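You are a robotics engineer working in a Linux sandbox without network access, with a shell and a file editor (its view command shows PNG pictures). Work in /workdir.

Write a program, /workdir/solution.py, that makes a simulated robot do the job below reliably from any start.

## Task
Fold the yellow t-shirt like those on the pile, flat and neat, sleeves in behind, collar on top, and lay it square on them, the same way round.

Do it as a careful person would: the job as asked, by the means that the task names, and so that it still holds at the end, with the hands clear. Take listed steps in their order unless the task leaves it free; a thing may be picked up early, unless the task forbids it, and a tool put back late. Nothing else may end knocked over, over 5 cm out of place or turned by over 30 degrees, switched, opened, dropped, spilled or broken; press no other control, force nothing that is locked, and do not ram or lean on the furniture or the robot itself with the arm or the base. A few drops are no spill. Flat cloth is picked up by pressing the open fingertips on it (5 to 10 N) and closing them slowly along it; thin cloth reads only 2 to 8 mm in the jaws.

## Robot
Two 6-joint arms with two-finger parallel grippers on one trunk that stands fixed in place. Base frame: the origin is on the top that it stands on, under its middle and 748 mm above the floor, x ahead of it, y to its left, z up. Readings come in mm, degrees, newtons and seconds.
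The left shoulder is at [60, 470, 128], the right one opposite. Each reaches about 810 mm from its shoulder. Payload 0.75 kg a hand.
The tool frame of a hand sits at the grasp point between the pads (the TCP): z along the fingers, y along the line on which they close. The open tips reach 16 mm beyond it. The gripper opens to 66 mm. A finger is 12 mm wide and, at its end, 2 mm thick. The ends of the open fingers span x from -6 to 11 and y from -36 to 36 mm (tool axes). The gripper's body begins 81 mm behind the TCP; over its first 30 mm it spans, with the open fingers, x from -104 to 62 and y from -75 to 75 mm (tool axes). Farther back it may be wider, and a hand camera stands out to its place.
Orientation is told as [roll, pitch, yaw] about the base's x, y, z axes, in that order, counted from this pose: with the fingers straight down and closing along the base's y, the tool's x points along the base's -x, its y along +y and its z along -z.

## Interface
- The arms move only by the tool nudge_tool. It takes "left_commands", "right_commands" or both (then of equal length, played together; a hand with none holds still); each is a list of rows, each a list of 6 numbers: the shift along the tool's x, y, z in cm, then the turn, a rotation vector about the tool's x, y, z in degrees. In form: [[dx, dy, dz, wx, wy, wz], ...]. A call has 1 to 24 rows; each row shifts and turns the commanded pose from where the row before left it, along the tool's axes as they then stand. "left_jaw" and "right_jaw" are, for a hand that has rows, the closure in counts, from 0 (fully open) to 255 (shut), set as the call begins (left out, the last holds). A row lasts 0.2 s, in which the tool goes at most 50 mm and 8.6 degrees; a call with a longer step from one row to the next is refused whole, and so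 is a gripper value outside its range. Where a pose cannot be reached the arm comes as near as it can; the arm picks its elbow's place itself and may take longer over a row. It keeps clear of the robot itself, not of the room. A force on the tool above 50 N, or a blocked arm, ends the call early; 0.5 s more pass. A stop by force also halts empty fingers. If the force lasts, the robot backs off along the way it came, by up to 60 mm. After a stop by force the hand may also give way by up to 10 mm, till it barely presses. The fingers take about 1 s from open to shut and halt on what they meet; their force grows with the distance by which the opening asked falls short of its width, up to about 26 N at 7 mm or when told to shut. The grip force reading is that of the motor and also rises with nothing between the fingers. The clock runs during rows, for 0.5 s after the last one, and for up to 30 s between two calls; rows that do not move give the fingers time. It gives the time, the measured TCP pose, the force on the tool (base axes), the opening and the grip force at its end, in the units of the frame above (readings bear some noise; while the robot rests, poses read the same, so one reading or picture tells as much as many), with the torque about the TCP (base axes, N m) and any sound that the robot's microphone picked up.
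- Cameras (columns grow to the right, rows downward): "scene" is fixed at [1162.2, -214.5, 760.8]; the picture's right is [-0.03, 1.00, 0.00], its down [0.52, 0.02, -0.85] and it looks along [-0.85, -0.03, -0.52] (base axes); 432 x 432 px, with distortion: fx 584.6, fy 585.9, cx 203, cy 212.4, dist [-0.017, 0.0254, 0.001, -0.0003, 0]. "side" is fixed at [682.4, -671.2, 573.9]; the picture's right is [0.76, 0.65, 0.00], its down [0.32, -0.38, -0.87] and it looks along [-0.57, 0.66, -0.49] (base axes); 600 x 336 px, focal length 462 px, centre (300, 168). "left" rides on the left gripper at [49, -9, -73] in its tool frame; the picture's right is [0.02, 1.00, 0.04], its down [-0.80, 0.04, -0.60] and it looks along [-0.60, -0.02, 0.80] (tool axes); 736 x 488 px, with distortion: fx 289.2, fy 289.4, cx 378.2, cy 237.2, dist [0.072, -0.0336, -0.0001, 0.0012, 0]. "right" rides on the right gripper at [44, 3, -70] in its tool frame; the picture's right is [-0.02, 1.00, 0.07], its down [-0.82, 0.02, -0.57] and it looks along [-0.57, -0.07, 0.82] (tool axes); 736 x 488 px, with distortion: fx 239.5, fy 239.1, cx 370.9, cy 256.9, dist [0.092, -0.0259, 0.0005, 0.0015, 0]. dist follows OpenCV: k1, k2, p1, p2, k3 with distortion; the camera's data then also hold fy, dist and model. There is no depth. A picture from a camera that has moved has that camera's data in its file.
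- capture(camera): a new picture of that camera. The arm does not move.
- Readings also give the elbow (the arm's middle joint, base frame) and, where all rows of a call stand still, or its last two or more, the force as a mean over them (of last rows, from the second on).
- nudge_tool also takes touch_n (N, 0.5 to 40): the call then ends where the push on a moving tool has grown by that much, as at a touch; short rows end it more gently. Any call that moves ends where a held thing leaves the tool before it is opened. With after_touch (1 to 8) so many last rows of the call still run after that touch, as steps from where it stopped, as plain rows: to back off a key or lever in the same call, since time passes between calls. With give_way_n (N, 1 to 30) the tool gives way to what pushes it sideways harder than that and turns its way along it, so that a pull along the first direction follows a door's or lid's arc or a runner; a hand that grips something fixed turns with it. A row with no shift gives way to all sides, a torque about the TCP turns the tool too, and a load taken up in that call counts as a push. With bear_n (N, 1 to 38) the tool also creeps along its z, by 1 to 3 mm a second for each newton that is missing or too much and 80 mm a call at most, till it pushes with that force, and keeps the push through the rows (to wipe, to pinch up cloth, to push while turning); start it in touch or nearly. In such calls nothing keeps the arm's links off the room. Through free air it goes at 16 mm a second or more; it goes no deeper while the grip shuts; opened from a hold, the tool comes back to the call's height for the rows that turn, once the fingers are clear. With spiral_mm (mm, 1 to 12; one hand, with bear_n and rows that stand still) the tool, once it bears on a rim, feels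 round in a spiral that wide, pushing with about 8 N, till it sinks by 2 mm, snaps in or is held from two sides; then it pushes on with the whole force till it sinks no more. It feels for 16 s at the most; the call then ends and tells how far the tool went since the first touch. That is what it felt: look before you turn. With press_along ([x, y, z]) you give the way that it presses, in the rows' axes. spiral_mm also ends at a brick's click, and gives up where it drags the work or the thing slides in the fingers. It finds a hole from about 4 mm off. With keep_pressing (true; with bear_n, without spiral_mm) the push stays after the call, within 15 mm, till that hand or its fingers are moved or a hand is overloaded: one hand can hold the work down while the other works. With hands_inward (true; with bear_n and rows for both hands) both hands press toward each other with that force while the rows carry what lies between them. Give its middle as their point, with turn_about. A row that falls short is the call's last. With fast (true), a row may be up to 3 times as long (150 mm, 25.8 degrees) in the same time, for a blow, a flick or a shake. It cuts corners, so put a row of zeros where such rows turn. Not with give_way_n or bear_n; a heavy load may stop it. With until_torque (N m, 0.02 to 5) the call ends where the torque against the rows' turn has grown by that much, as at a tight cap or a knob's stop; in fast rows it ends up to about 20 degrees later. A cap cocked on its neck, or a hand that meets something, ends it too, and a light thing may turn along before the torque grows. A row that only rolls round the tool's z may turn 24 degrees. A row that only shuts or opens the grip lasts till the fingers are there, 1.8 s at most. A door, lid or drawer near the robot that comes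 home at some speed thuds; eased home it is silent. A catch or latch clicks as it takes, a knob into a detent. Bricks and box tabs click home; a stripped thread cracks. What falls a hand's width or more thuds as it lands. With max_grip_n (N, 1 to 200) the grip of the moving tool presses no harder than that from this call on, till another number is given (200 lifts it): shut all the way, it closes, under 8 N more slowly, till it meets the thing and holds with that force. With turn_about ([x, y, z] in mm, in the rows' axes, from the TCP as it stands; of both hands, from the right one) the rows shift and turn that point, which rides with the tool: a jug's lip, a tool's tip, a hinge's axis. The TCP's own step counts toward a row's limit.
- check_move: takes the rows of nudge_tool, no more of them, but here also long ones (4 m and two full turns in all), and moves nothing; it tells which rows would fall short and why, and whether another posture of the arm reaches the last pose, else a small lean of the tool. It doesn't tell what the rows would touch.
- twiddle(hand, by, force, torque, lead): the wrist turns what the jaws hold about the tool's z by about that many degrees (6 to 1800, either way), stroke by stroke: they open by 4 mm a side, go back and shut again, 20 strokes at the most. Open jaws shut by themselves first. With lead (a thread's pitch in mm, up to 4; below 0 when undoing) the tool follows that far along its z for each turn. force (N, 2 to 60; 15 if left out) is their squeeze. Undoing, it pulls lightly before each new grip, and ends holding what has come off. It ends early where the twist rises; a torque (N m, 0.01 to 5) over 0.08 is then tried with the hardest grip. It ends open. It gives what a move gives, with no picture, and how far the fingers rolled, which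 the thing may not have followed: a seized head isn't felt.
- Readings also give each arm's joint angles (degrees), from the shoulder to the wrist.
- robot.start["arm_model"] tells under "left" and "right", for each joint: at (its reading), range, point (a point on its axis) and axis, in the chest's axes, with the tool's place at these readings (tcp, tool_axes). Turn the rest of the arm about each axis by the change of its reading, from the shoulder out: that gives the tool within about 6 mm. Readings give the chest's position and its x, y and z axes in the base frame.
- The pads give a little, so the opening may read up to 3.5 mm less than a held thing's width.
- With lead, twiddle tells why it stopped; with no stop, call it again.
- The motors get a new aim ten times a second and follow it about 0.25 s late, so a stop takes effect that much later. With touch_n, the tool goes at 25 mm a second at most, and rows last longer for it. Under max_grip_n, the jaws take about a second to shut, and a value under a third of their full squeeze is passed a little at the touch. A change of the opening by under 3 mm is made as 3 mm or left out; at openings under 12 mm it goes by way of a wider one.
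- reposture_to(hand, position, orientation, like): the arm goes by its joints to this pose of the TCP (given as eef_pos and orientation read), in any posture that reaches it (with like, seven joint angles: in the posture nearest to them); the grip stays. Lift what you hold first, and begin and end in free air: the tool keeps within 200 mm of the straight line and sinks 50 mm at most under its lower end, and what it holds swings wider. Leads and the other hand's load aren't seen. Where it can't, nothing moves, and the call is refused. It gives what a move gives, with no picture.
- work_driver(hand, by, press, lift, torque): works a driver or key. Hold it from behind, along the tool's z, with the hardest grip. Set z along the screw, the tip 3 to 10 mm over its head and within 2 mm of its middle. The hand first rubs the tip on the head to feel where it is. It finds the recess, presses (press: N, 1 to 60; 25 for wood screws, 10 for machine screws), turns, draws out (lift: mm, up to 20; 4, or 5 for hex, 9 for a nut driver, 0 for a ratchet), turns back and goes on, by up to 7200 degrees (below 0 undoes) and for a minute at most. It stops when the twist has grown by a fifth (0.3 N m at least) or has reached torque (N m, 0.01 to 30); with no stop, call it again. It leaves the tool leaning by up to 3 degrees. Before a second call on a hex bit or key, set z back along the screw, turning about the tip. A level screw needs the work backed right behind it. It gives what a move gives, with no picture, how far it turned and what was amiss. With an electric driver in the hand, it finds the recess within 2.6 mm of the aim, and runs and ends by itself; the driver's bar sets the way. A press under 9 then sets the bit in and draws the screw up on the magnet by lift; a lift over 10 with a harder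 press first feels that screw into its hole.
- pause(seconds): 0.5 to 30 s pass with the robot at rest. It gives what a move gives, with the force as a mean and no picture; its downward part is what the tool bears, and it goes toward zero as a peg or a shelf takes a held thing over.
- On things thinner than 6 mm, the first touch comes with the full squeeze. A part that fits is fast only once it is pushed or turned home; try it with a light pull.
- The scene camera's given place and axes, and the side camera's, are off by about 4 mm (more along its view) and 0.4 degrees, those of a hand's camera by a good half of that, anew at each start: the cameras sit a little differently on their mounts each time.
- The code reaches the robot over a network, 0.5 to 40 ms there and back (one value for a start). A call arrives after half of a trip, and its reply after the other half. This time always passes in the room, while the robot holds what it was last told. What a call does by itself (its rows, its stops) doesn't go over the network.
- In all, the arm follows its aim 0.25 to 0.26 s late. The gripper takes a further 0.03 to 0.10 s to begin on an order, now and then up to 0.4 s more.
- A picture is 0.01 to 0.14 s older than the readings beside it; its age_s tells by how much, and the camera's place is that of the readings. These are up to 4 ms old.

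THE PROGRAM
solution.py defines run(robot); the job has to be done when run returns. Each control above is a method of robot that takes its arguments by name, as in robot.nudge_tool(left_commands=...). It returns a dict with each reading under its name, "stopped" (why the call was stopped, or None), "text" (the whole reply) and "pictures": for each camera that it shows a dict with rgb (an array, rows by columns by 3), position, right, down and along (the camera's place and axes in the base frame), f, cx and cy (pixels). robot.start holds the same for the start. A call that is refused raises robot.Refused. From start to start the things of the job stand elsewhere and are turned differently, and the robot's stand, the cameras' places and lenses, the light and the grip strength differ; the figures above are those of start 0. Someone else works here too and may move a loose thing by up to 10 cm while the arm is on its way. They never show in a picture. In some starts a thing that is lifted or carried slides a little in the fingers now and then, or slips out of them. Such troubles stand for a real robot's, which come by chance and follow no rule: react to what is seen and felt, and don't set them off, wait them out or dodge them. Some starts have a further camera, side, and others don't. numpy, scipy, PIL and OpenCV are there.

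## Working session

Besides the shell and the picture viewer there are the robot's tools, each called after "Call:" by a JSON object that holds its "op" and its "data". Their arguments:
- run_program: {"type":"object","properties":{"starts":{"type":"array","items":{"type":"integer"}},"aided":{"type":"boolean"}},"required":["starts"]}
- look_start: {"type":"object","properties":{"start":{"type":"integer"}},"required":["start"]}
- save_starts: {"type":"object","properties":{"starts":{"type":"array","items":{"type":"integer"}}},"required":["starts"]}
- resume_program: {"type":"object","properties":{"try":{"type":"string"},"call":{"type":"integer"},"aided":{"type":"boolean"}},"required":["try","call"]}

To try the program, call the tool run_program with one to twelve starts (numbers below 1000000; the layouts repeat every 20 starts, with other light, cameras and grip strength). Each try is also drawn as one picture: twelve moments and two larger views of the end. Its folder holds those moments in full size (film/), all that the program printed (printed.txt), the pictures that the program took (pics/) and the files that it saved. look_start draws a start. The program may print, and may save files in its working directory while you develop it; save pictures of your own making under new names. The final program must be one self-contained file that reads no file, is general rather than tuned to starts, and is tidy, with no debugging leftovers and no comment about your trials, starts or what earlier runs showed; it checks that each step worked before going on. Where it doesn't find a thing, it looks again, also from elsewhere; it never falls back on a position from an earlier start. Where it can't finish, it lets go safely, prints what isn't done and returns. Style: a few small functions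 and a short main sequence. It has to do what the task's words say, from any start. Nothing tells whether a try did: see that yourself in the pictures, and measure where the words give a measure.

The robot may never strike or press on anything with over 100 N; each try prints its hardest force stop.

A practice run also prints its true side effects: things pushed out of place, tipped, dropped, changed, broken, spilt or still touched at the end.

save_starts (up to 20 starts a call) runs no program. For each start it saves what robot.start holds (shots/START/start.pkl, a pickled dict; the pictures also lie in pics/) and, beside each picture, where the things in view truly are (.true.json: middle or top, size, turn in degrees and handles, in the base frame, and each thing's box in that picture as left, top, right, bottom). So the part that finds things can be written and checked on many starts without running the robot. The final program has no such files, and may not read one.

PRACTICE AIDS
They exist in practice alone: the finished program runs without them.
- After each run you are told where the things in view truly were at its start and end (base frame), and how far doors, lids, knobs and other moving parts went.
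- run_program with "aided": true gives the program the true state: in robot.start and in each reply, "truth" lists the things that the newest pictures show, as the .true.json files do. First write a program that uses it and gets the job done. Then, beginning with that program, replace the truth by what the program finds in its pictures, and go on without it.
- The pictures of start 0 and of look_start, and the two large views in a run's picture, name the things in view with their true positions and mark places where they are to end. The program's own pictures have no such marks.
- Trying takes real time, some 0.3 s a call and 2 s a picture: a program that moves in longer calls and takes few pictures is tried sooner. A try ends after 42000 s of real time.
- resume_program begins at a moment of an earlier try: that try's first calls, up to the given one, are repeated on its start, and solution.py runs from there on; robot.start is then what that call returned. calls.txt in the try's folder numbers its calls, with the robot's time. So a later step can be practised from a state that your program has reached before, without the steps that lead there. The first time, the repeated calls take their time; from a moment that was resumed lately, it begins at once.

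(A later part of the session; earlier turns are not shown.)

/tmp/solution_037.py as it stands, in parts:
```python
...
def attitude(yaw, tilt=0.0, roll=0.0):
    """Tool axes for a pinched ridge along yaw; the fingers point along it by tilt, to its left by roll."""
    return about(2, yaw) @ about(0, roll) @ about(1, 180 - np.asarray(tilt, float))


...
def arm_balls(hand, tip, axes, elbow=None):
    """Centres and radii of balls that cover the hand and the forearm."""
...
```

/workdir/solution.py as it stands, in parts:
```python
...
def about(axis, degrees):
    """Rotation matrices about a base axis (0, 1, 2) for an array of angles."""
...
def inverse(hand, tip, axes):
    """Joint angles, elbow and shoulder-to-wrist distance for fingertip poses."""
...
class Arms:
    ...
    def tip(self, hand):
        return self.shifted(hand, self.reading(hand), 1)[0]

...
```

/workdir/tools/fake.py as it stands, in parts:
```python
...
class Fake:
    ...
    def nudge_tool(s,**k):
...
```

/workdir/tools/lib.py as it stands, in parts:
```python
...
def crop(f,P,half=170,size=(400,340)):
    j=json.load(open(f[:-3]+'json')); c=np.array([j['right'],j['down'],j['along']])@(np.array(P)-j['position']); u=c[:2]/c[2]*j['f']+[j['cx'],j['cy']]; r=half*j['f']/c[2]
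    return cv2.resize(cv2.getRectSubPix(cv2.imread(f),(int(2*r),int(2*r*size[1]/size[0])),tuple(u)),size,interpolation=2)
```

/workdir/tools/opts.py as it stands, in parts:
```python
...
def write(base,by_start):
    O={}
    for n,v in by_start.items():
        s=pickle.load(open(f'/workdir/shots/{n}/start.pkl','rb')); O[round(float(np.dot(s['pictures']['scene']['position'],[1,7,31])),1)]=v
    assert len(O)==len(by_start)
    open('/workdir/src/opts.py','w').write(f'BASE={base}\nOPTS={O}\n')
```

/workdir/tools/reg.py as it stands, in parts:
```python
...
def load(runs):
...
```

View /workdir/view/a.png

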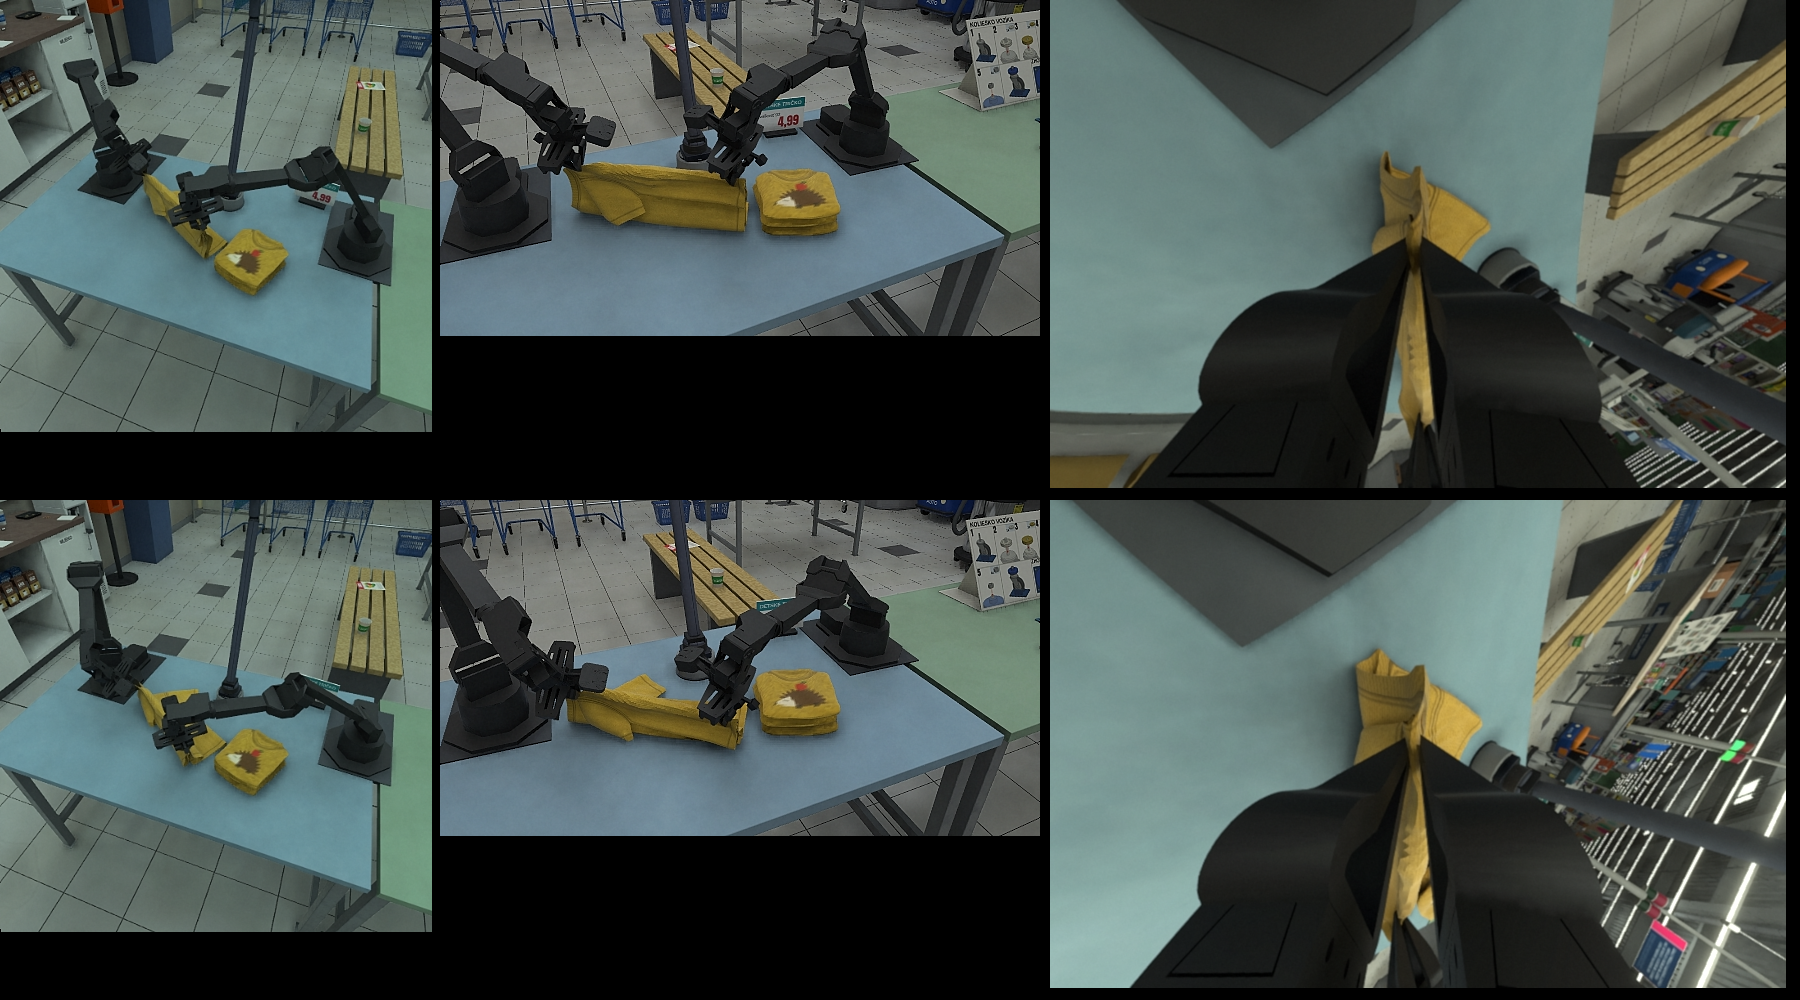

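```bash
cd /workdir && python3 -c "
from PIL import Image
im=Image.new('RGB',(1800,1000))
a=Image.open('runs/039_start1106/pics/076_side.png').crop((0,60,230,290)).resize((900,900),Image.BICUBIC)
b=Image.open('runs/039_start1106/pics/075_scene.png').crop((50,90,200,240)).resize((900,900),Image.BICUBIC)
im.paste(a.point(lambda v:255*(v/255)**0.55),(0,0)); im.paste(b.point(lambda v:255*(v/255)**0.55),(900,0))
im.save('view/a.png')
"; cat runs/039_start1106/printed.txt | head -60; cat runs/038_start1106/printed.txt | head -40; cat runs/037_start1106/printed.txt | head; cat runs/039_start1106/pics/076_side.json
```

```text
clock: 132.5
left_eef_pos: [311.9, -18.5, 69.9]
left_orientation: [-11.6, -16.5, -136.7]
left_force: [5.3, -8.9, 0.1]
left_moment: [-0.07, -0.12, 0.02]
left_grip_width: 4.0
left_grasp_force: 7.3
left_joint angles: [56.3, 53.5, 0.0, 36.7, 18.1, 98.5, -80.8]
left_elbow: [213.0, 240.0, 258.9]
right_eef_pos: [147.2, -294.9, 90.0]
right_orientation: [38.8, 0.9, 60.1]
right_force: [1.5, 1.1, -0.9]
right_moment: [-0.02, -0.08, -0.01]
right_grip_width: 3.4
right_grasp_force: 31.2
right_joint angles: [30.3, -12.2, 0.0, 141.1, 33.6, 76.3, -45.2]
right_elbow: [55.1, -473.0, 434.0]
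left joints allow a turn about the tool's z of: [90.0, -250.0]
right joints allow a turn about the tool's z of: [220.0, -130.0]
chest position: [-0.2, -0.1, 128.0]
chest axes: [[1.0, 0.0, 0.0], [0.0, 1.0, 0.0], [0.0, 0.0, 1.0]]
stops so far: 1, the hardest at 57 N
stopped in row 6 (right hand): the force on the tool passed its limit at 57 N (the readings are from after the stop); the commanded pose is now the measured one
clock: 130.8
left_eef_pos: [268.6, 13.2, 133.8]
left_orientation: [-11.5, -16.2, -136.2]
left_force: [-3.0, 2.6, -0.3]
left_moment: [0.06, 0.06, -0.03]
left_grip_width: 4.0
left_grasp_force: 7.4
left_joint angles: [58.4, 36.4, 0.0, 55.9, 18.1, 95.7, -78.9]
left_elbow: [178.0, 277.0, 333.9]
right_eef_pos: [118.3, -279.4, 134.0]
right_orientation: [20.9, -0.4, 59.1]
right_force: [1.0, 1.5, 2.9]
right_moment: [-0.07, 0.0, 0.03]
right_grip_width: 3.2
right_grasp_force: 31.2
right_joint angles: [52.2, -28.1, 0.0, 137.6, 21.7, 74.0, -13.7]
right_elbow: [5.1, -540.0, 421.0]
left joints allow a turn about the tool's z of: [90.0, -250.0]
right joints allow a turn about the tool's z of: [190.0, -160.0]
chest position: [-0.2, -0.1, 128.0]
chest axes: [[1.0, 0.0, 0.0], [0.0, 1.0, 0.0], [0.0, 0.0, 1.0]]
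Setback: stopped in row 6 (right hand): the force on the tool passed its limit at 57 N (the readings are from after the stop); the commanded pose is now the measured one
Setback: the shirt does not lie spread out on the table
Setback: the shirt does not lie spread out on the table
Setback: the shirt does not lie spread out on the table
Setback: the shirt does not lie spread out on the table
Setback: the shirt does not lie spread out on the table
Setback: the shirt does not lie spread out on the table
Setback: the shirt does not lie spread out on the table
Setback: the shirt does not lie spread out on the table
Setback: the shirt does not lie spread out on the table
{"position": [993.0, -242.2, 628.0], "right": [0.3451, 0.9385, 0.0], "down": [0.4906, -0.1804, -0.8525], "along": [-0.8001, 0.2942, -0.5227], "f": 451.7, "cx": 300.0, "cy": 168.0, "age_s": 0.061}
```

View /workdir/view/a.png

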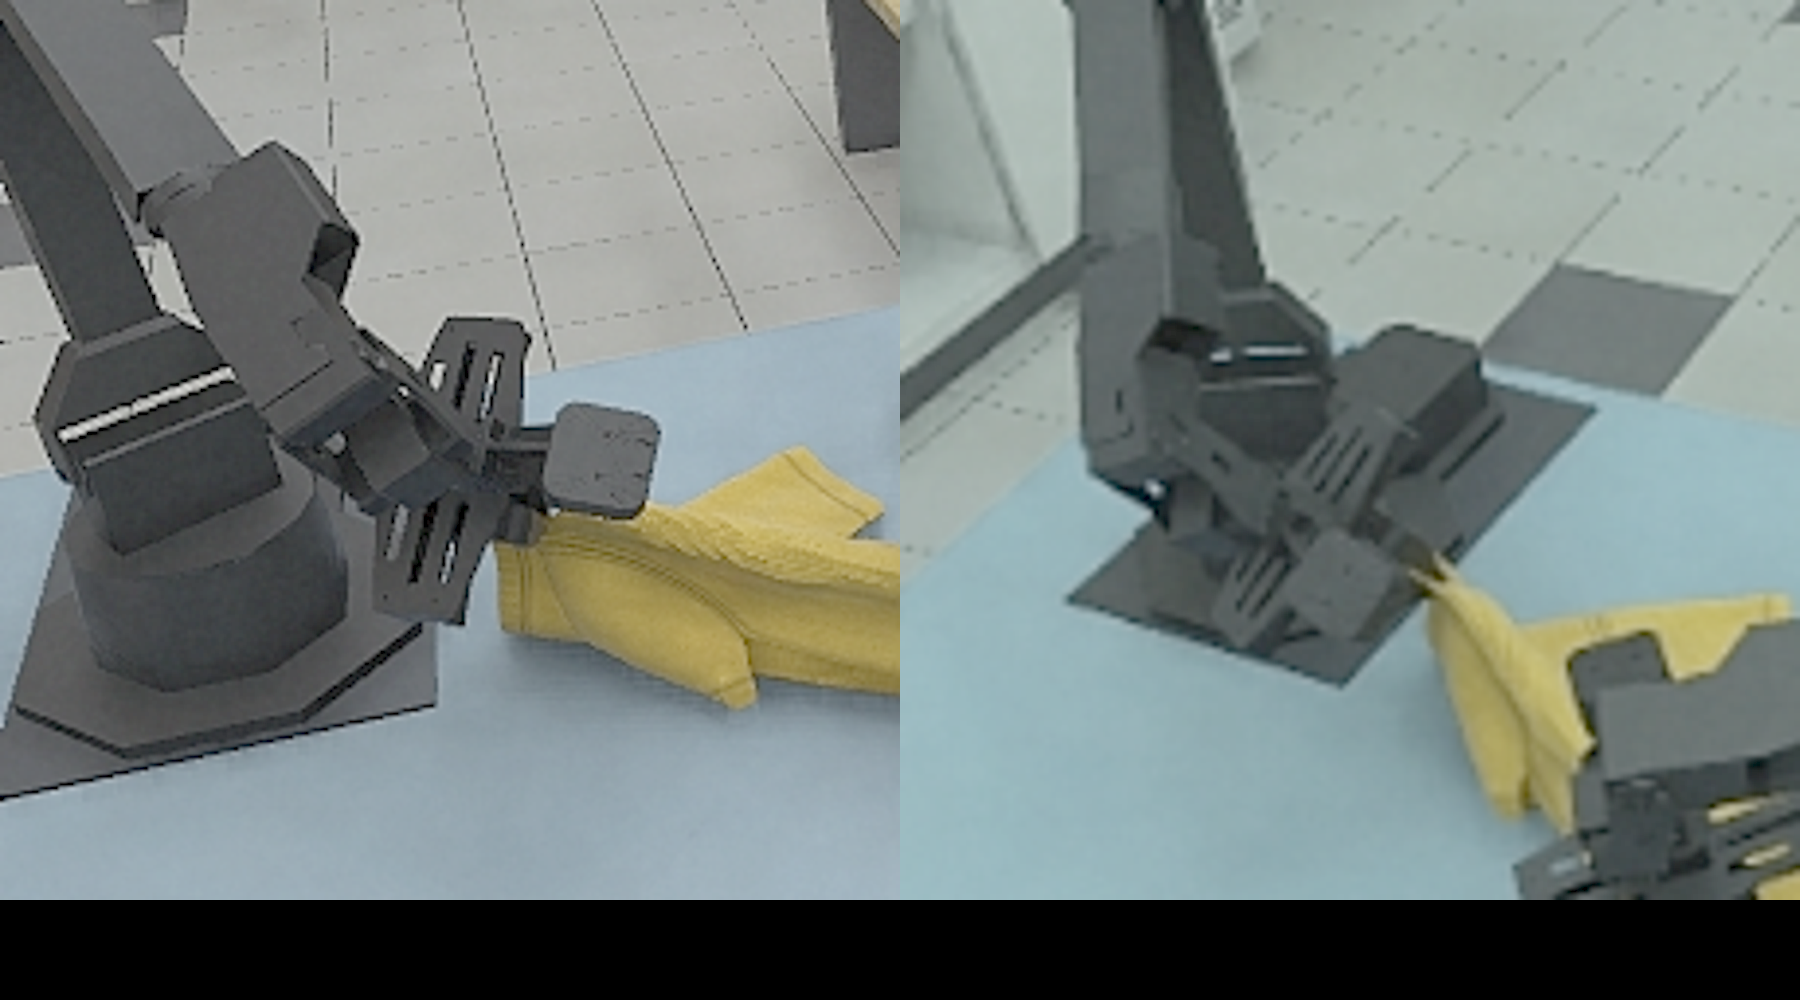

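```bash
cd /workdir && cat > tools/overlay.py <<'EOF'
import sys, json, numpy as np
from PIL import Image, ImageDraw
sys.path.insert(0,'/tmp')
import importlib.util
spec=importlib.util.spec_from_file_location('s','/tmp/solution_037.py'); s=importlib.util.module_from_spec(spec); spec.loader.exec_module(s)
from scipy.spatial.transform import Rotation
def proj(c,P):
    d=np.asarray(P,float)-c['position']; z=d@c['along']
    return np.array([c['cx']+c['f']*(d@c['right'])/z, c['cy']+c['f']*(d@c['down'])/z]), z
im=Image.new('RGB',(1800,900))
axes=Rotation.from_euler('xyz',[38.8,0.9,60.1],degrees=True).as_matrix()@s.attitude(0)
tcp=np.array([147.2,-294.9,90.0]); tip=tcp+axes@s.TIP
balls,r=s.arm_balls('right',tip,axes)
print(np.round(balls),r)
for k,(f,box) in enumerate((('076_side',(0,60,230,290)),('075_scene',(50,90,200,240)))):
    c=json.load(open(f'runs/039_start1106/pics/{f}.json'))
    a=Image.open(f'runs/039_start1106/pics/{f}.png').crop(box).resize((900,900),Image.BICUBIC).point(lambda v:255*(v/255)**0.55)
    sc=900/(box[2]-box[0]); d=ImageDraw.Draw(a)
    P=lambda p:(proj(c,p)[0]-box[:2])*sc
    for b,rr in zip(balls,r):
        p=P(b); R=rr*c['f']/proj(c,b)[1]*sc
        d.ellipse([*(p-R),*(p+R)],outline='red')
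    for R,z in ((75,0),(75,70),(95,0),(95,70),(60,128)):
        d.line([tuple(P([60+R*np.cos(t),-470+R*np.sin(t),z])) for t in np.linspace(0,6.2832,40)],fill='cyan' if R<90 else 'yellow')
    im.paste(a,(900*k,0))
im.save('view/a.png')
EOF
python3 tools/overlay.py; ls runs/037_start1106; cat tools/lean1.py
```

```text
[[ 177. -311.  133.]
 [ 171. -360.  157.]
 [ 242. -258.  168.]
 [ 167. -304.  201.]
 [ 237. -346.  135.]
 [ 227. -339.  203.]
 [ 257. -355.  246.]
 [ 217. -379.  283.]
 [ 176. -402.  321.]
 [ 136. -426.  359.]
 [  96. -449.  396.]
 [  55. -473.  434.]] [25. 22. 40. 32. 32. 42. 42. 40. 36. 32. 40. 48.]
calls.txt
film
film.png
pics
printed.txt
solution.py
"""left hand's (twist, tilt, roll) over the last poses of the first fold, for all layouts"""
import sys,numpy as np
from multiprocessing import Pool
sys.path.insert(0,'/workdir'); sys.path.insert(0,'/workdir/tools')
import solution as S
from fake import Fake
S.dbg=lambda *a:0
class Done(Exception): pass
def one(n):
    f=Fake(n); b=S.Bench(f); b.table=f.z; b.pile=f.p; b.pile_top=f.z+60; b.half_width=81.5; b.known_table=np.r_[f.f.at(S.SHIRT),f.p.at(S.FOLDED),S.PLATES]
    S.fold_line=lambda sh,a,t:{'left':f.f.at(28+.93j*a),'right':f.f.at(350+1.015j*a)}
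    b.pinch=b.approach=lambda *a:0; b.release=lambda *a:0; out=[]
    def carry(paths,step):
        d=paths['right'][-1][0]-paths['left'][-1][0]; ang=np.degrees(np.arctan2(d[1],d[0])); out.append('%2d at %s %4.0f'%(n,paths['left'][-1][0][:2].round().astype(int),ang))
        for h in S.HANDS:
            for tip,R in [paths[h][0]]*(h=='left')+[p for p in paths[h][-6:] if p[0][2]-f.z<(100 if h=='left' else 30)]:
                z=S.about(2,-(ang if len(out)>1 else f.f.angle))@R[:,2]; out.append('%s%3.0f:%3.0f,%3.0f'%(h[0],tip[2]-f.z,np.degrees(np.arcsin(z[0])),np.degrees(np.arctan2(-z[1],-z[2]))))
        out.append('n%d strain %.0f'%(len(paths['left']),max(S.strain(h,*S.stacked(paths[h]),b.floor).max() for h in S.HANDS)))
    b.carry=carry; S.tuck_left_side(b,S.Shirt(None,f.f,0)); return ' '.join(out)
if __name__=='__main__':
    print('\n'.join(Pool(4).map(one,[n for n in range(20) if n!=7])))
```

View /workdir/view/a.png

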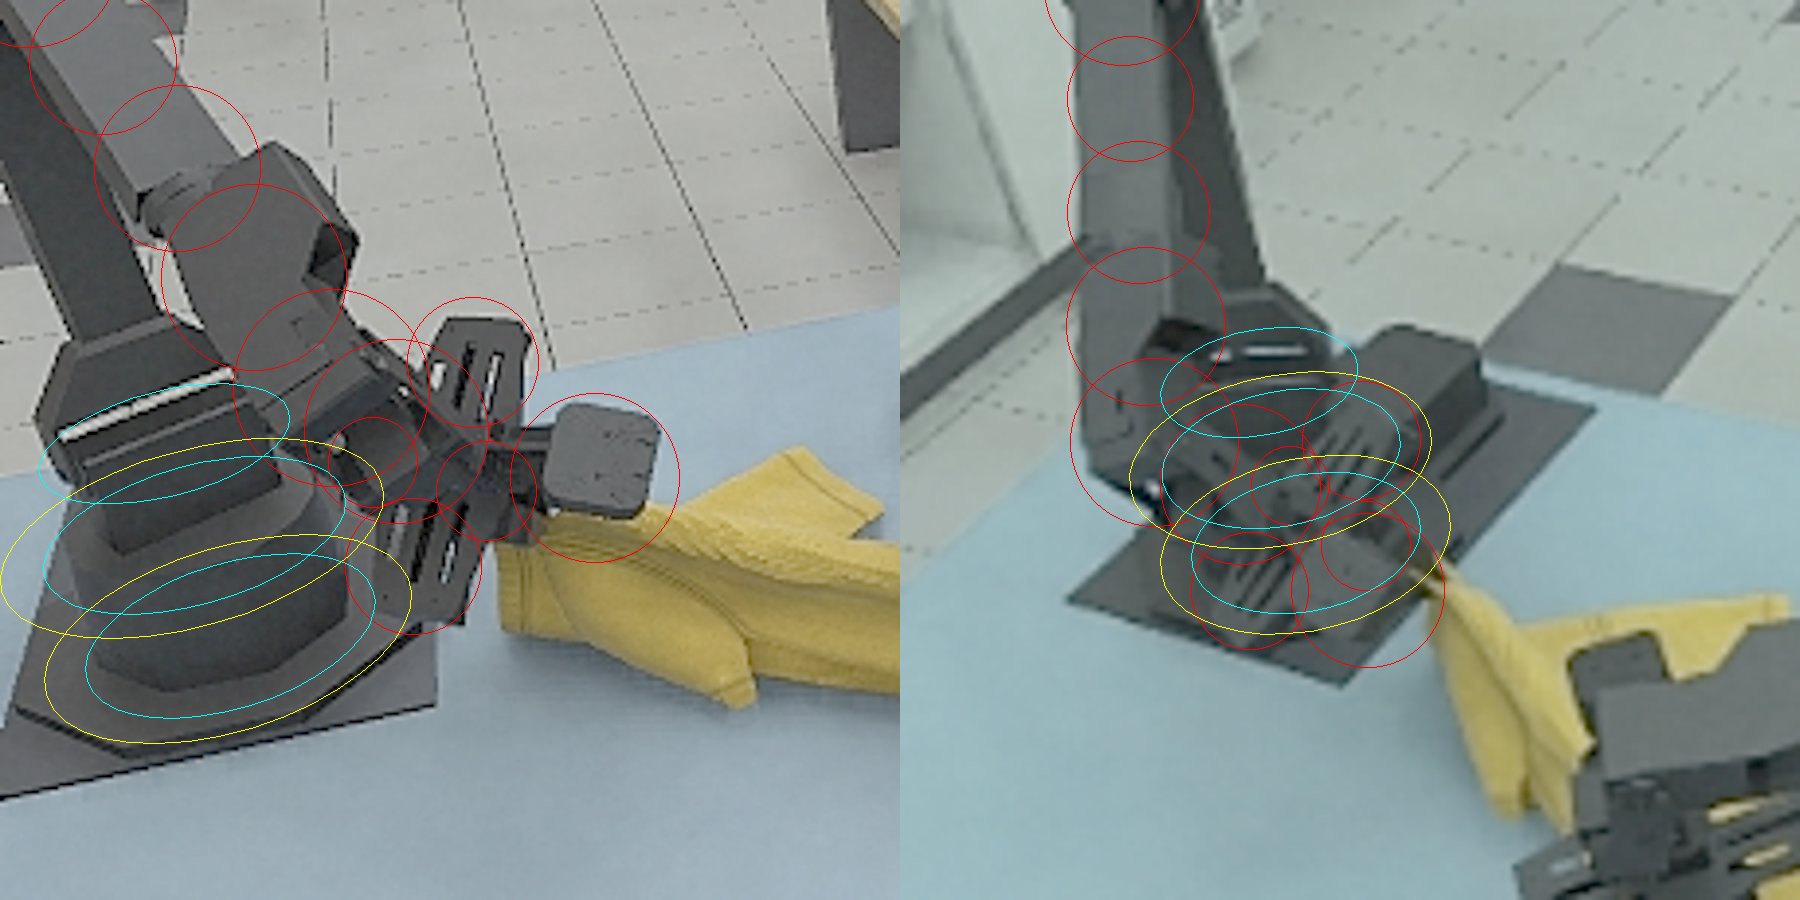

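```bash
cd /workdir && cat src/dbg.py src/opts.py build.sh exp.sh; grep -h -i "stopped" runs/*/printed.txt | cut -c1-170 | sort | uniq -c | sort -rn | head -30; grep -l -i "passed its limit" runs/*/printed.txt
```

```text
import time, pickle
T0=time.time(); NPLAN=[0]
np.set_printoptions(linewidth=250,suppress=True,precision=1,legacy='1.25')
def short(x):
    if isinstance(x,(complex,np.complexfloating)): return f'({x.real:.0f},{x.imag:.0f})'
    if isinstance(x,(float,np.floating)): return f'{x:.2f}' if abs(x)<2 else f'{x:.1f}'
    if isinstance(x,dict): return '{'+' '.join(f'{k}:{short(v)}' for k,v in x.items())+'}'
    if isinstance(x,(tuple,list)): return '['+' '.join(map(short,x))+']'
    return str(x)
def dbg(*a):
    with open('log.txt','a') as f: print(*map(short,a),file=f)
def log_move(a, poses):
    l=a.readings; out=[f"[{time.time()-T0:.0f}] t{l['clock']}"]
    for h in poses:
        p,R=a.reading(h)
        out+=[h[0],a.aim(h)[0].round().astype(int),'e',(p-a.sent[h][0]).round().astype(int),round(np.degrees(Rotation.from_matrix(R@a.sent[h][1].T).magnitude())),'Fz',str(l[h+'_force'][2]),'w',str(l[h+'_grip_width']),'|']
    dbg(*out,l['stopped'] or '',*[x for x in l['text'].split('\n') if 'short' in x or 'reach' in x or 'sound' in x or 'slid' in x])
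def dbg_view(v,p): v.rgb=p['rgb']; return v
def dbg_warp(views,errors,P):
    acc=np.zeros(P.shape); n=np.zeros(P.shape[:2]+(1,))
    for v in views:
        eye,ax=v.pose(errors); uv=np.nan_to_num(v.pixels((P-eye)@ax),nan=-9).astype(np.float32)
        w=((cv2.remap(v.label,uv,None,0)!=0)+1e-4)[...,None]*np.where(n>.5,1e-6,1); acc+=w*cv2.remap(np.ascontiguousarray(v.rgb),uv,None,2); n+=w
    im=(acc/n)[...,::-1]; return np.clip(im*(215/np.percentile(im[...,2],92)),0,255).astype(np.uint8).copy()
def dbg_plan(name,plan,frame,outline,*info):
    dbg(name,frame,*info); views,errors,h=plan.dbg
    L=np.arange(440,-50,-1.)[:,None]+1j*np.arange(270,-270,-1.); im=dbg_warp(views,errors,xyz(frame.at(L),h))
    cv2.polylines(im,[np.int32(np.c_[270-outline.imag,440-outline.real])],True,(0,0,255)); NPLAN[0]+=1
    cv2.imwrite(f'plan{NPLAN[0]:02d}_{name}.png',im)
def dbg_edges(plan,frame,stage):
    P=np.dot([1,1j],combinations(np.arange(222,340,2),np.arange(-68,69,2))); c=np.average(P,weights=(plan.cloth(frame.at(P))<0)+1e-9); A=np.array([25,190,345])
    dbg('edges',stage,c,*([82+plan.edge(frame,A+82j*s,1j*s,45) for s in (1,-1)][:stage]))
def dbg_snap(bench):
    r=bench.robot.capture(camera='scene')
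    if 'side' in bench.robot.start['pictures']: bench.robot.capture(camera='side')
    for t in r.get('truth',[]):
        if t['name'].startswith('yellow'): dbg('   T',{k:t[k] for k in('own_corners','neck','top_z')})
def dbg_truth(bench):
    p=bench.pile
    T=bench.robot.capture(camera='left').get('truth',[]) if 'truth' in bench.robot.start else []
    P=sorted([t for t in T if t['name'].startswith('folded')],key=lambda t:-t['centre'][2]); F=Frame(complex(*P[0]['centre'][:2]),P[0]['yaw']+90) if P else Frame(p.at(303),p.angle)
    for t in T:
        if t['name'].startswith('yellow'): dbg('END',{k:[F.local(complex(*c[:2])) for c in np.reshape(t[k],(-1,3))] for k in('centre','corners','own_corners','neck')},round(t['top_z']-bench.table-62),t['lies_open'],'pile',F.local(p.at(303)),round(t['centre'][2]-P[0]['centre'][2]-10) if P else 0)
def dbg_end(bench):
    p=bench.pile; z=bench.pile_top+22
    views=bench.look('left',p.at(300),z,[(0,0,380)])
    L=np.arange(440,165,-.5)[:,None]+1j*np.arange(135,-135,-.5); im=dbg_warp(views,bench.arms.errors,xyz(p.at(L),z))
    cv2.polylines(im,[np.int32(2*np.c_[135-FOLDED.imag,440-FOLDED.real])],True,(0,0,255),2); cv2.imwrite('end_top.png',im)
    for k,(h,off) in enumerate((('left',-280j),('right',-80+300j))):
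        v=bench.look(h,p.at(300),z,[(off*spin(p.angle),0,340)])[0]; eye,ax=v.pose(bench.arms.errors)
        d=xyz(p.at(300),z-15)-eye; r=np.cross(d,[0,0,1]); r/=np.linalg.norm(r); u=np.cross(d,r); u/=np.linalg.norm(u)
        g=np.arange(-150,150,.6); cv2.imwrite(f'end_side{k}.png',dbg_warp([v],bench.arms.errors,eye+d+g[None,:,None]*r+g[50:-50,None,None]*u))
def dbg_start(bench):
    o=OPTS.get(round(float(np.dot(bench.robot.start['pictures']['scene']['position'],[1,7,31])),1),{})
    V.update(BASE); V.update(o); dbg('VAR',' '.join(f'{k}{v}' for k,v in o.items() if np.isscalar(v)))
V={}
BASE={}
OPTS={}
#!/bin/sh
cd /workdir
if [ "$1" = final ]; then cat src/head.py src/motion.py src/vision.py src/shapes.py src/task.py | grep -v '#DBG' > solution.py
else cat src/head.py src/motion.py src/vision.py src/shapes.py src/task.py src/dbg.py src/opts.py > solution.py; fi
python3 -c "import solution" && wc -l solution.py
#!/bin/sh
cd /workdir; ./build.sh; cat src/exp.py >> solution.py
python3 - $1 >> solution.py <<'P'
import sys
L=open(f'/workdir/runs/{sys.argv[1]}/log.txt').read().split('\n')
print('LINES=',[[l for l in L if l.startswith(k)][-1] for k in('calib','pile')])
P
      6     raise Setback(self.readings["stopped"] or "an arm did not get where it was sent")
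      1 stopped in row 6 (right hand): the force on the tool passed its limit at 57 N (the readings are from after the stop); the commanded pose is now the measured one
      1 stopped in row 5 (right hand): the force on the tool passed its limit at 72 N (the readings are from after the stop); the commanded pose is now the measured one
      1 above right t 21.3 cmd [ 200. -190.   30.] pos [215.6, -165.1, 13.1] dR [-0.  -3.9 -3.5] F [-1.0, -0.4, 1.5] w 39.5 0.1 stopped in row 8 (right hand): the force on the to
      1 Setback: stopped in row 6 (right hand): the force on the tool passed its limit at 57 N (the readings are from after the stop); the commanded pose is now the measured one
      1 Not done: stopped in row 3 (left hand): the arm was blocked (arm near the other arm); the commanded pose is now the measured one
      1 Not done: stopped in row 1 (left hand): the arm was blocked (arm near the other arm); the commanded pose is now the measured one
      1 <run_path>.Setback: stopped in row 2 (left hand): the arm was blocked (arm near the other arm); the commanded pose is now the measured one
runs/004_start16/printed.txt
runs/010_start53/printed.txt
runs/037_start1106/printed.txt
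runs/039_start1106/printed.txt
```

```bash
cd /workdir && ./build.sh final && cat >> solution.py <<'EOF'

import pickle
_run = run
class Spy:
    def __init__(s, r): s.r=r; s.log=[]; s.n=0
    def __getattr__(s, k):
        v=getattr(s.r,k)
        if k not in('nudge_tool','capture','pause'): return v
        def f(**a):
            s.n+=1
            if s.n>60: raise KeyError
            out=v(**a)
            s.log.append((s.n,k,a,{q:out[q] for q in out if q!='pictures'})); pickle.dump(s.log,open('calls.pkl','wb'))
            return out
        return f
def run(robot):
    try: _run(Spy(robot))
    except KeyError: pass
EOF
```

```text
995 solution.py
```

Call:
{"op": "run_program", "data": {"starts": [1106], "aided": true}}

```text
start 1106: the program ran to its end; ended at 145 s after 60 calls; force stops 0; side effects: none; picture: runs/040_start1106/film.png
truly, at the start (base frame, mm): yellow t-shirt middle [303.0, -195.0, -1.0], its own corners (two of the hem, then the upper outer ends) [[90.0, -56.0, -1.0], [106.0, -356.0, -1.0], [416.0, -420.0, 0.0], [391.0, 40.0, 0.0]], the middle of its top edge [483.0, -186.0, -1.0], 100% lying open; folded yellow t-shirt middle [245.0, 167.0, 48.0], turned 73.0 degrees; folded yellow t-shirt middle [246.0, 164.0, 27.0], turned 74.0 degrees; folded yellow t-shirt middle [253.0, 168.0, 7.0], turned 71.0 degrees
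truly, at the end (base frame, mm): yellow t-shirt middle [260.0, -184.0, 2.0], its own corners (two of the hem, then the upper outer ends) [[404.0, -24.0, -2.0], [218.0, 47.0, 6.0], [37.0, -212.0, 4.0], [202.0, -263.0, -2.0]], the middle of its top edge [228.0, -362.0, -1.0], 78% lying open; folded yellow t-shirt middle [245.0, 167.0, 48.0], turned 73.0 degrees; folded yellow t-shirt middle [246.0, 164.0, 27.0], turned 74.0 degrees; folded yellow t-shirt middle [253.0, 168.0, 7.0], turned 71.0 degrees
```

```bash
cd /workdir && python3 - <<'EOF'
import pickle, numpy as np
np.set_printoptions(suppress=True,precision=2,linewidth=200)
L=pickle.load(open('runs/040_start1106/calls.pkl','rb'))
for n,k,a,o in L[50:57]:
    print(n,k,o['clock'],{q:o[q] for q in o if 'eef' in q or 'orient' in q or q.endswith('t_force') or 'grasp' in q})
    if n in(55,): print(np.array(a['right_commands']))
rows=[a for n,k,a,o in L if n==55][0]
open('solution.py','w').write('ROWS=%r\ndef run(robot):\n    print(robot.nudge_tool(**ROWS)["text"])\n'%rows)
EOF
```

```text
51 nudge_tool 111.5 {'left_eef_pos': [133.2, -118.3, 12.6], 'left_orientation': [1.0, -13.0, -13.3], 'left_force': [-1.0, -2.3, 16.8], 'left_grasp_force': 0.4, 'right_eef_pos': [444.2, -104.1, 13.6], 'right_orientation': [0.0, 1.4, -176.8], 'right_force': [-0.9, -1.0, 11.2], 'right_grasp_force': 0.3}
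52 nudge_tool 118.6 {'left_eef_pos': [135.6, -119.4, 12.3], 'left_orientation': [0.8, -13.2, -13.1], 'left_force': [0.2, 5.4, 12.5], 'left_grasp_force': 8.7, 'right_eef_pos': [444.8, -104.5, 13.8], 'right_orientation': [0.1, 1.4, -176.8], 'right_force': [-4.1, -4.3, 11.7], 'right_grasp_force': 4.0}
53 nudge_tool 124.2 {'left_eef_pos': [131.2, -19.1, 316.7], 'left_orientation': [-13.2, -10.7, -72.3], 'left_force': [2.2, -9.3, 4.2], 'left_grasp_force': 9.2, 'right_eef_pos': [303.9, -288.3, 329.3], 'right_orientation': [0.5, 0.8, 123.1], 'right_force': [1.9, 2.5, 1.4], 'right_grasp_force': 30.7}
54 nudge_tool 129.6 {'left_eef_pos': [278.9, 4.3, 120.7], 'left_orientation': [-19.0, -15.4, -126.7], 'left_force': [-4.3, 3.8, -1.0], 'left_grasp_force': 8.2, 'right_eef_pos': [164.1, -305.2, 120.2], 'right_orientation': [24.7, 0.1, 66.7], 'right_force': [0.8, 2.3, 1.6], 'right_grasp_force': 30.8}
55 nudge_tool 131.9 {'left_eef_pos': [401.4, -46.2, 24.9], 'left_orientation': [4.5, -17.2, -132.8], 'left_force': [0.4, -3.2, 2.2], 'left_grasp_force': 8.7, 'right_eef_pos': [294.0, -360.8, 22.2], 'right_orientation': [36.8, 0.9, 67.1], 'right_force': [-2.4, 1.4, -0.1], 'right_grasp_force': 31.0}
[[-0.01 -2.09  0.65 -3.79  0.15 -0.02]
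 [-0.02 -2.12  0.53 -3.79  0.13 -0.02]
 [-0.02 -2.15  0.39 -3.79  0.13 -0.02]
 [-0.03 -2.06  0.24 -0.02  0.02 -0.02]
 [-0.03 -2.06  0.24 -0.02  0.02 -0.02]
 [-0.02 -1.65 -0.55 -0.02  0.01 -0.  ]
 [-0.02 -1.65 -0.55 -0.02  0.01 -0.  ]
 [-0.02 -1.65 -0.55 -0.01  0.    0.  ]
 [-0.02 -1.65 -0.55 -0.01  0.    0.  ]]
56 nudge_tool 133.3 {'left_eef_pos': [411.4, -40.0, 45.1], 'left_orientation': [4.5, -16.6, -132.3], 'left_force': [-1.6, 3.0, 0.0], 'left_grasp_force': 0.1, 'right_eef_pos': [292.8, -362.3, 23.4], 'right_orientation': [37.4, 1.3, 67.0], 'right_force': [-2.2, 0.3, -0.8], 'right_grasp_force': 0.0}
57 nudge_tool 134.7 {'left_eef_pos': [400.6, -16.3, 83.2], 'left_orientation': [-1.0, -15.6, -131.4], 'left_force': [-1.0, 1.1, 0.4], 'left_grasp_force': 0.0, 'right_eef_pos': [311.6, -368.5, 84.3], 'right_orientation': [38.1, 1.8, 67.2], 'right_force': [-0.4, -0.5, -2.8], 'right_grasp_force': 0.0}
```

Call:
{"op": "resume_program", "data": {"try": "037_start1106", "call": 54, "aided": true}}

```text
start 1106: the program ran to its end; ended at 133 s after 1 calls; force stops 0; side effects: child tee is still touched; picture: runs/041_start1106/film.png
truly, at the start (base frame, mm): yellow t-shirt middle [303.0, -195.0, -1.0], its own corners (two of the hem, then the upper outer ends) [[90.0, -56.0, -1.0], [106.0, -356.0, -1.0], [416.0, -420.0, 0.0], [391.0, 40.0, 0.0]], the middle of its top edge [483.0, -186.0, -1.0], 100% lying open; folded yellow t-shirt middle [245.0, 167.0, 48.0], turned 73.0 degrees; folded yellow t-shirt middle [246.0, 164.0, 27.0], turned 74.0 degrees; folded yellow t-shirt middle [253.0, 168.0, 7.0], turned 71.0 degrees
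truly, at the end (base frame, mm): yellow t-shirt middle [239.0, -182.0, 10.0], its own corners (two of the hem, then the upper outer ends) [[409.0, -41.0, -1.0], [237.0, 52.0, 6.0], [19.0, -172.0, 2.0], [172.0, -253.0, -2.0]], the middle of its top edge [178.0, -355.0, 8.0], 72% lying open; folded yellow t-shirt middle [246.0, 164.0, 27.0], turned 74.0 degrees; folded yellow t-shirt middle [245.0, 167.0, 48.0], turned 73.0 degrees; folded yellow t-shirt middle [253.0, 168.0, 7.0], turned 71.0 degrees
clock: 133.3
left_eef_pos: [393.3, -60.3, 53.9]
left_orientation: [12.0, -16.8, -141.7]
left_force: [-5.0, 4.7, -0.2]
left_moment: [0.04, 0.12, -0.03]
left_grip_width: 4.0
left_grasp_force: 7.4
left_joint angles: [52.8, 55.7, 0.0, 35.6, 16.6, 76.5, -89.3]
left_elbow: [230.0, 246.0, 248.0]
right_eef_pos: [244.7, -356.6, 46.0]
right_orientation: [33.0, 0.3, 59.3]
right_force: [-2.4, 1.2, -0.6]
right_moment: [0.04, -0.09, -0.07]
right_grip_width: 3.2
right_grasp_force: 30.7
right_joint angles: [11.9, 2.4, 0.0, 132.4, 22.5, 72.3, -59.5]
right_elbow: [131.1, -455.1, 425.1]
left joints allow a turn about the tool's z of: [80.0, -260.0]
right joints allow a turn about the tool's z of: [230.0, -110.0]
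chest position: [-0.2, -0.1, 128.0]
chest axes: [[1.0, 0.0, 0.0], [0.0, 1.0, 0.0], [0.0, 0.0, 1.0]]
```

```bash
cd /workdir && cat > tools/mk1106.py <<'EOF'
import sys, numpy as np, importlib.util
spec=importlib.util.spec_from_file_location('s','/tmp/solution_037.py'); s=importlib.util.module_from_spec(spec); spec.loader.exec_module(s)
from scipy.spatial.transform import Rotation as R
leans=eval(sys.argv[1])
def rows(pos,ori,leans):
    ax=R.from_euler('xyz',ori,degrees=True).as_matrix()@s.attitude(0); tip=np.array(pos)+ax@s.TIP; out=[]
    d=np.r_[121*np.cos(np.radians(-30)),121*np.sin(np.radians(-30)),-114]/8
    for l in leans:
        a1=ax@s.about(0,-l); t1=tip+d
        out.append([*(ax.T@(t1-a1@s.TIP-tip+ax@s.TIP)/10).tolist(),-l,0,0]); ax,tip=a1,t1
        if ori[2]>0: print(tip.round(), s.inverse('right',tip,ax)[0].round())
    return out
A=dict(right_commands=rows([118.3,-279.4,134.0],[20.9,-0.4,59.1],leans),left_commands=rows([268.6,13.2,133.8],[-11.5,-16.2,-136.2],[0]*len(leans)))
open('solution.py','w').write('ROWS=%r\ndef run(robot):\n    print([l for l in robot.nudge_tool(**ROWS)["text"].split("\\n") if l.startswith(("right_","stop","left_eef"))])\n'%A)
EOF
python3 tools/mk1106.py "[3.75]*6"
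```

```text
[ 125. -286.  105.] [ 44. -25. 140.  25.  74. -24.]
[ 138. -294.   91.] [ 37. -21. 141.  27.  73. -34.]
[ 151. -301.   76.] [ 30. -16. 141.  29.  73. -42.]
[ 165. -309.   62.] [ 24. -10. 141.  30.  73. -50.]
[ 178. -316.   48.] [ 20.  -3. 139.  31.  74. -57.]
[ 191. -324.   34.] [ 15.   4. 137.  31.  74. -62.]
```

Call:
{"op": "resume_program", "data": {"try": "037_start1106", "call": 54, "aided": true}}

```text
start 1106: the program ran to its end; ended at 133 s after 1 calls; force stops 0; side effects: child tee is still touched; picture: runs/042_start1106/film.png
truly, at the start (base frame, mm): yellow t-shirt middle [303.0, -195.0, -1.0], its own corners (two of the hem, then the upper outer ends) [[90.0, -56.0, -1.0], [106.0, -356.0, -1.0], [416.0, -420.0, 0.0], [391.0, 40.0, 0.0]], the middle of its top edge [483.0, -186.0, -1.0], 100% lying open; folded yellow t-shirt middle [245.0, 167.0, 48.0], turned 73.0 degrees; folded yellow t-shirt middle [246.0, 164.0, 27.0], turned 74.0 degrees; folded yellow t-shirt middle [253.0, 168.0, 7.0], turned 71.0 degrees
truly, at the end (base frame, mm): yellow t-shirt middle [201.0, -162.0, 11.0], its own corners (two of the hem, then the upper outer ends) [[369.0, -22.0, 2.0], [206.0, 66.0, 1.0], [-7.0, -148.0, 1.0], [147.0, -237.0, -2.0]], the middle of its top edge [146.0, -337.0, -2.0], 64% lying open; folded yellow t-shirt middle [246.0, 164.0, 27.0], turned 74.0 degrees; folded yellow t-shirt middle [245.0, 167.0, 48.0], turned 73.0 degrees; folded yellow t-shirt middle [253.0, 168.0, 7.0], turned 71.0 degrees
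['left_eef_pos: [333.1, -27.4, 60.2]', 'right_eef_pos: [195.7, -331.8, 43.0]', 'right_orientation: [43.7, 0.0, 59.1]', 'right_force: [-1.8, 1.4, -0.4]', 'right_moment: [-0.02, -0.12, -0.03]', 'right_grip_width: 3.2', 'right_grasp_force: 30.7', 'right_joint angles: [14.9, 3.6, 0.0, 138.4, 31.0, 74.2, -62.7]', 'right_elbow: [135.1, -450.1, 424.1]']
```

```bash
cd /workdir && python3 tools/mk1106.py "[7.5,7.5,3.75,3.75,0,0]"
```

```text
[ 125. -286.  105.] [ 41. -24. 140.  28.  75. -29.]
[ 138. -294.   91.] [ 31. -17. 141.  32.  77. -42.]
[ 151. -301.   76.] [ 25. -11. 141.  33.  77. -49.]
[ 165. -309.   62.] [ 20.  -4. 140.  34.  78. -56.]
[ 178. -316.   48.] [ 18.  -0. 139.  32.  76. -59.]
[ 191. -324.   34.] [ 15.   4. 137.  31.  74. -62.]
```

Call:
{"op": "resume_program", "data": {"try": "037_start1106", "call": 54, "aided": true}}

```text
start 1106: the program ran to its end; ended at 133 s after 1 calls; force stops 0; side effects: child tee is still touched; picture: runs/043_start1106/film.png
truly, at the start (base frame, mm): yellow t-shirt middle [303.0, -195.0, -1.0], its own corners (two of the hem, then the upper outer ends) [[90.0, -56.0, -1.0], [106.0, -356.0, -1.0], [416.0, -420.0, 0.0], [391.0, 40.0, 0.0]], the middle of its top edge [483.0, -186.0, -1.0], 100% lying open; folded yellow t-shirt middle [245.0, 167.0, 48.0], turned 73.0 degrees; folded yellow t-shirt middle [246.0, 164.0, 27.0], turned 74.0 degrees; folded yellow t-shirt middle [253.0, 168.0, 7.0], turned 71.0 degrees
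truly, at the end (base frame, mm): yellow t-shirt middle [201.0, -161.0, 11.0], its own corners (two of the hem, then the upper outer ends) [[368.0, -21.0, 2.0], [205.0, 66.0, 0.0], [-7.0, -149.0, 1.0], [147.0, -237.0, -2.0]], the middle of its top edge [146.0, -337.0, -2.0], 64% lying open; folded yellow t-shirt middle [246.0, 164.0, 27.0], turned 74.0 degrees; folded yellow t-shirt middle [245.0, 167.0, 48.0], turned 73.0 degrees; folded yellow t-shirt middle [253.0, 168.0, 7.0], turned 71.0 degrees
['left_eef_pos: [333.3, -27.2, 60.3]', 'right_eef_pos: [195.2, -330.9, 44.1]', 'right_orientation: [44.2, 0.3, 59.0]', 'right_force: [-1.7, 1.4, 0.2]', 'right_moment: [0.06, 0.07, -0.03]', 'right_grip_width: 3.2', 'right_grasp_force: 30.7', 'right_joint angles: [15.0, 3.8, 0.0, 138.2, 31.1, 74.7, -62.4]', 'right_elbow: [136.1, -450.1, 423.1]']
```

```bash
cd /workdir && ls runs/037_start1106/film runs/039_start1106/film; head -70 runs/037_start1106/calls.txt | tail -25; grep -n "" runs/040_start1106/calls.txt | tail -14
```

```text
runs/037_start1106/film:
00_0s.png
01_25s.png
02_50s.png
03_72s.png
04_91s.png
05_131s.png
06_162s.png
07_206s.png
08_247s.png
09_296s.png
10_374s.png
11_440s.png

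runs/039_start1106/film:
00_125s.png
01_125s.png
02_132s.png
03_132s.png
04_132s.png
05_132s.png
06_132s.png
07_132s.png
08_132s.png
09_132s.png
10_133s.png
11_133s.png
46 105.9 s nudge_tool
47 108.0 s nudge_tool
48 108.0 s capture
49 108.1 s capture
50 110.8 s nudge_tool
51 112.8 s nudge_tool
52 119.9 s nudge_tool
53 125.5 s nudge_tool
54 130.8 s nudge_tool
55 132.5 s nudge_tool
56 133.6 s nudge_tool
57 135.0 s nudge_tool
58 136.3 s nudge_tool
59 141.1 s nudge_tool
60 141.2 s capture
61 146.6 s nudge_tool
62 149.6 s nudge_tool
63 149.6 s capture
64 152.7 s nudge_tool
65 152.7 s capture
66 157.4 s nudge_tool
67 157.4 s capture
68 162.4 s nudge_tool
69 162.4 s capture
70 167.1 s nudge_tool
47:47 106.8 s nudge_tool
48:48 106.8 s capture
49:49 106.9 s capture
50:50 109.5 s nudge_tool
51:51 111.5 s nudge_tool
52:52 118.6 s nudge_tool
53:53 124.2 s nudge_tool
54:54 129.6 s nudge_tool
55:55 131.9 s nudge_tool
56:56 133.3 s nudge_tool
57:57 134.7 s nudge_tool
58:58 139.5 s nudge_tool
59:59 139.6 s capture
60:60 145.0 s nudge_tool
```

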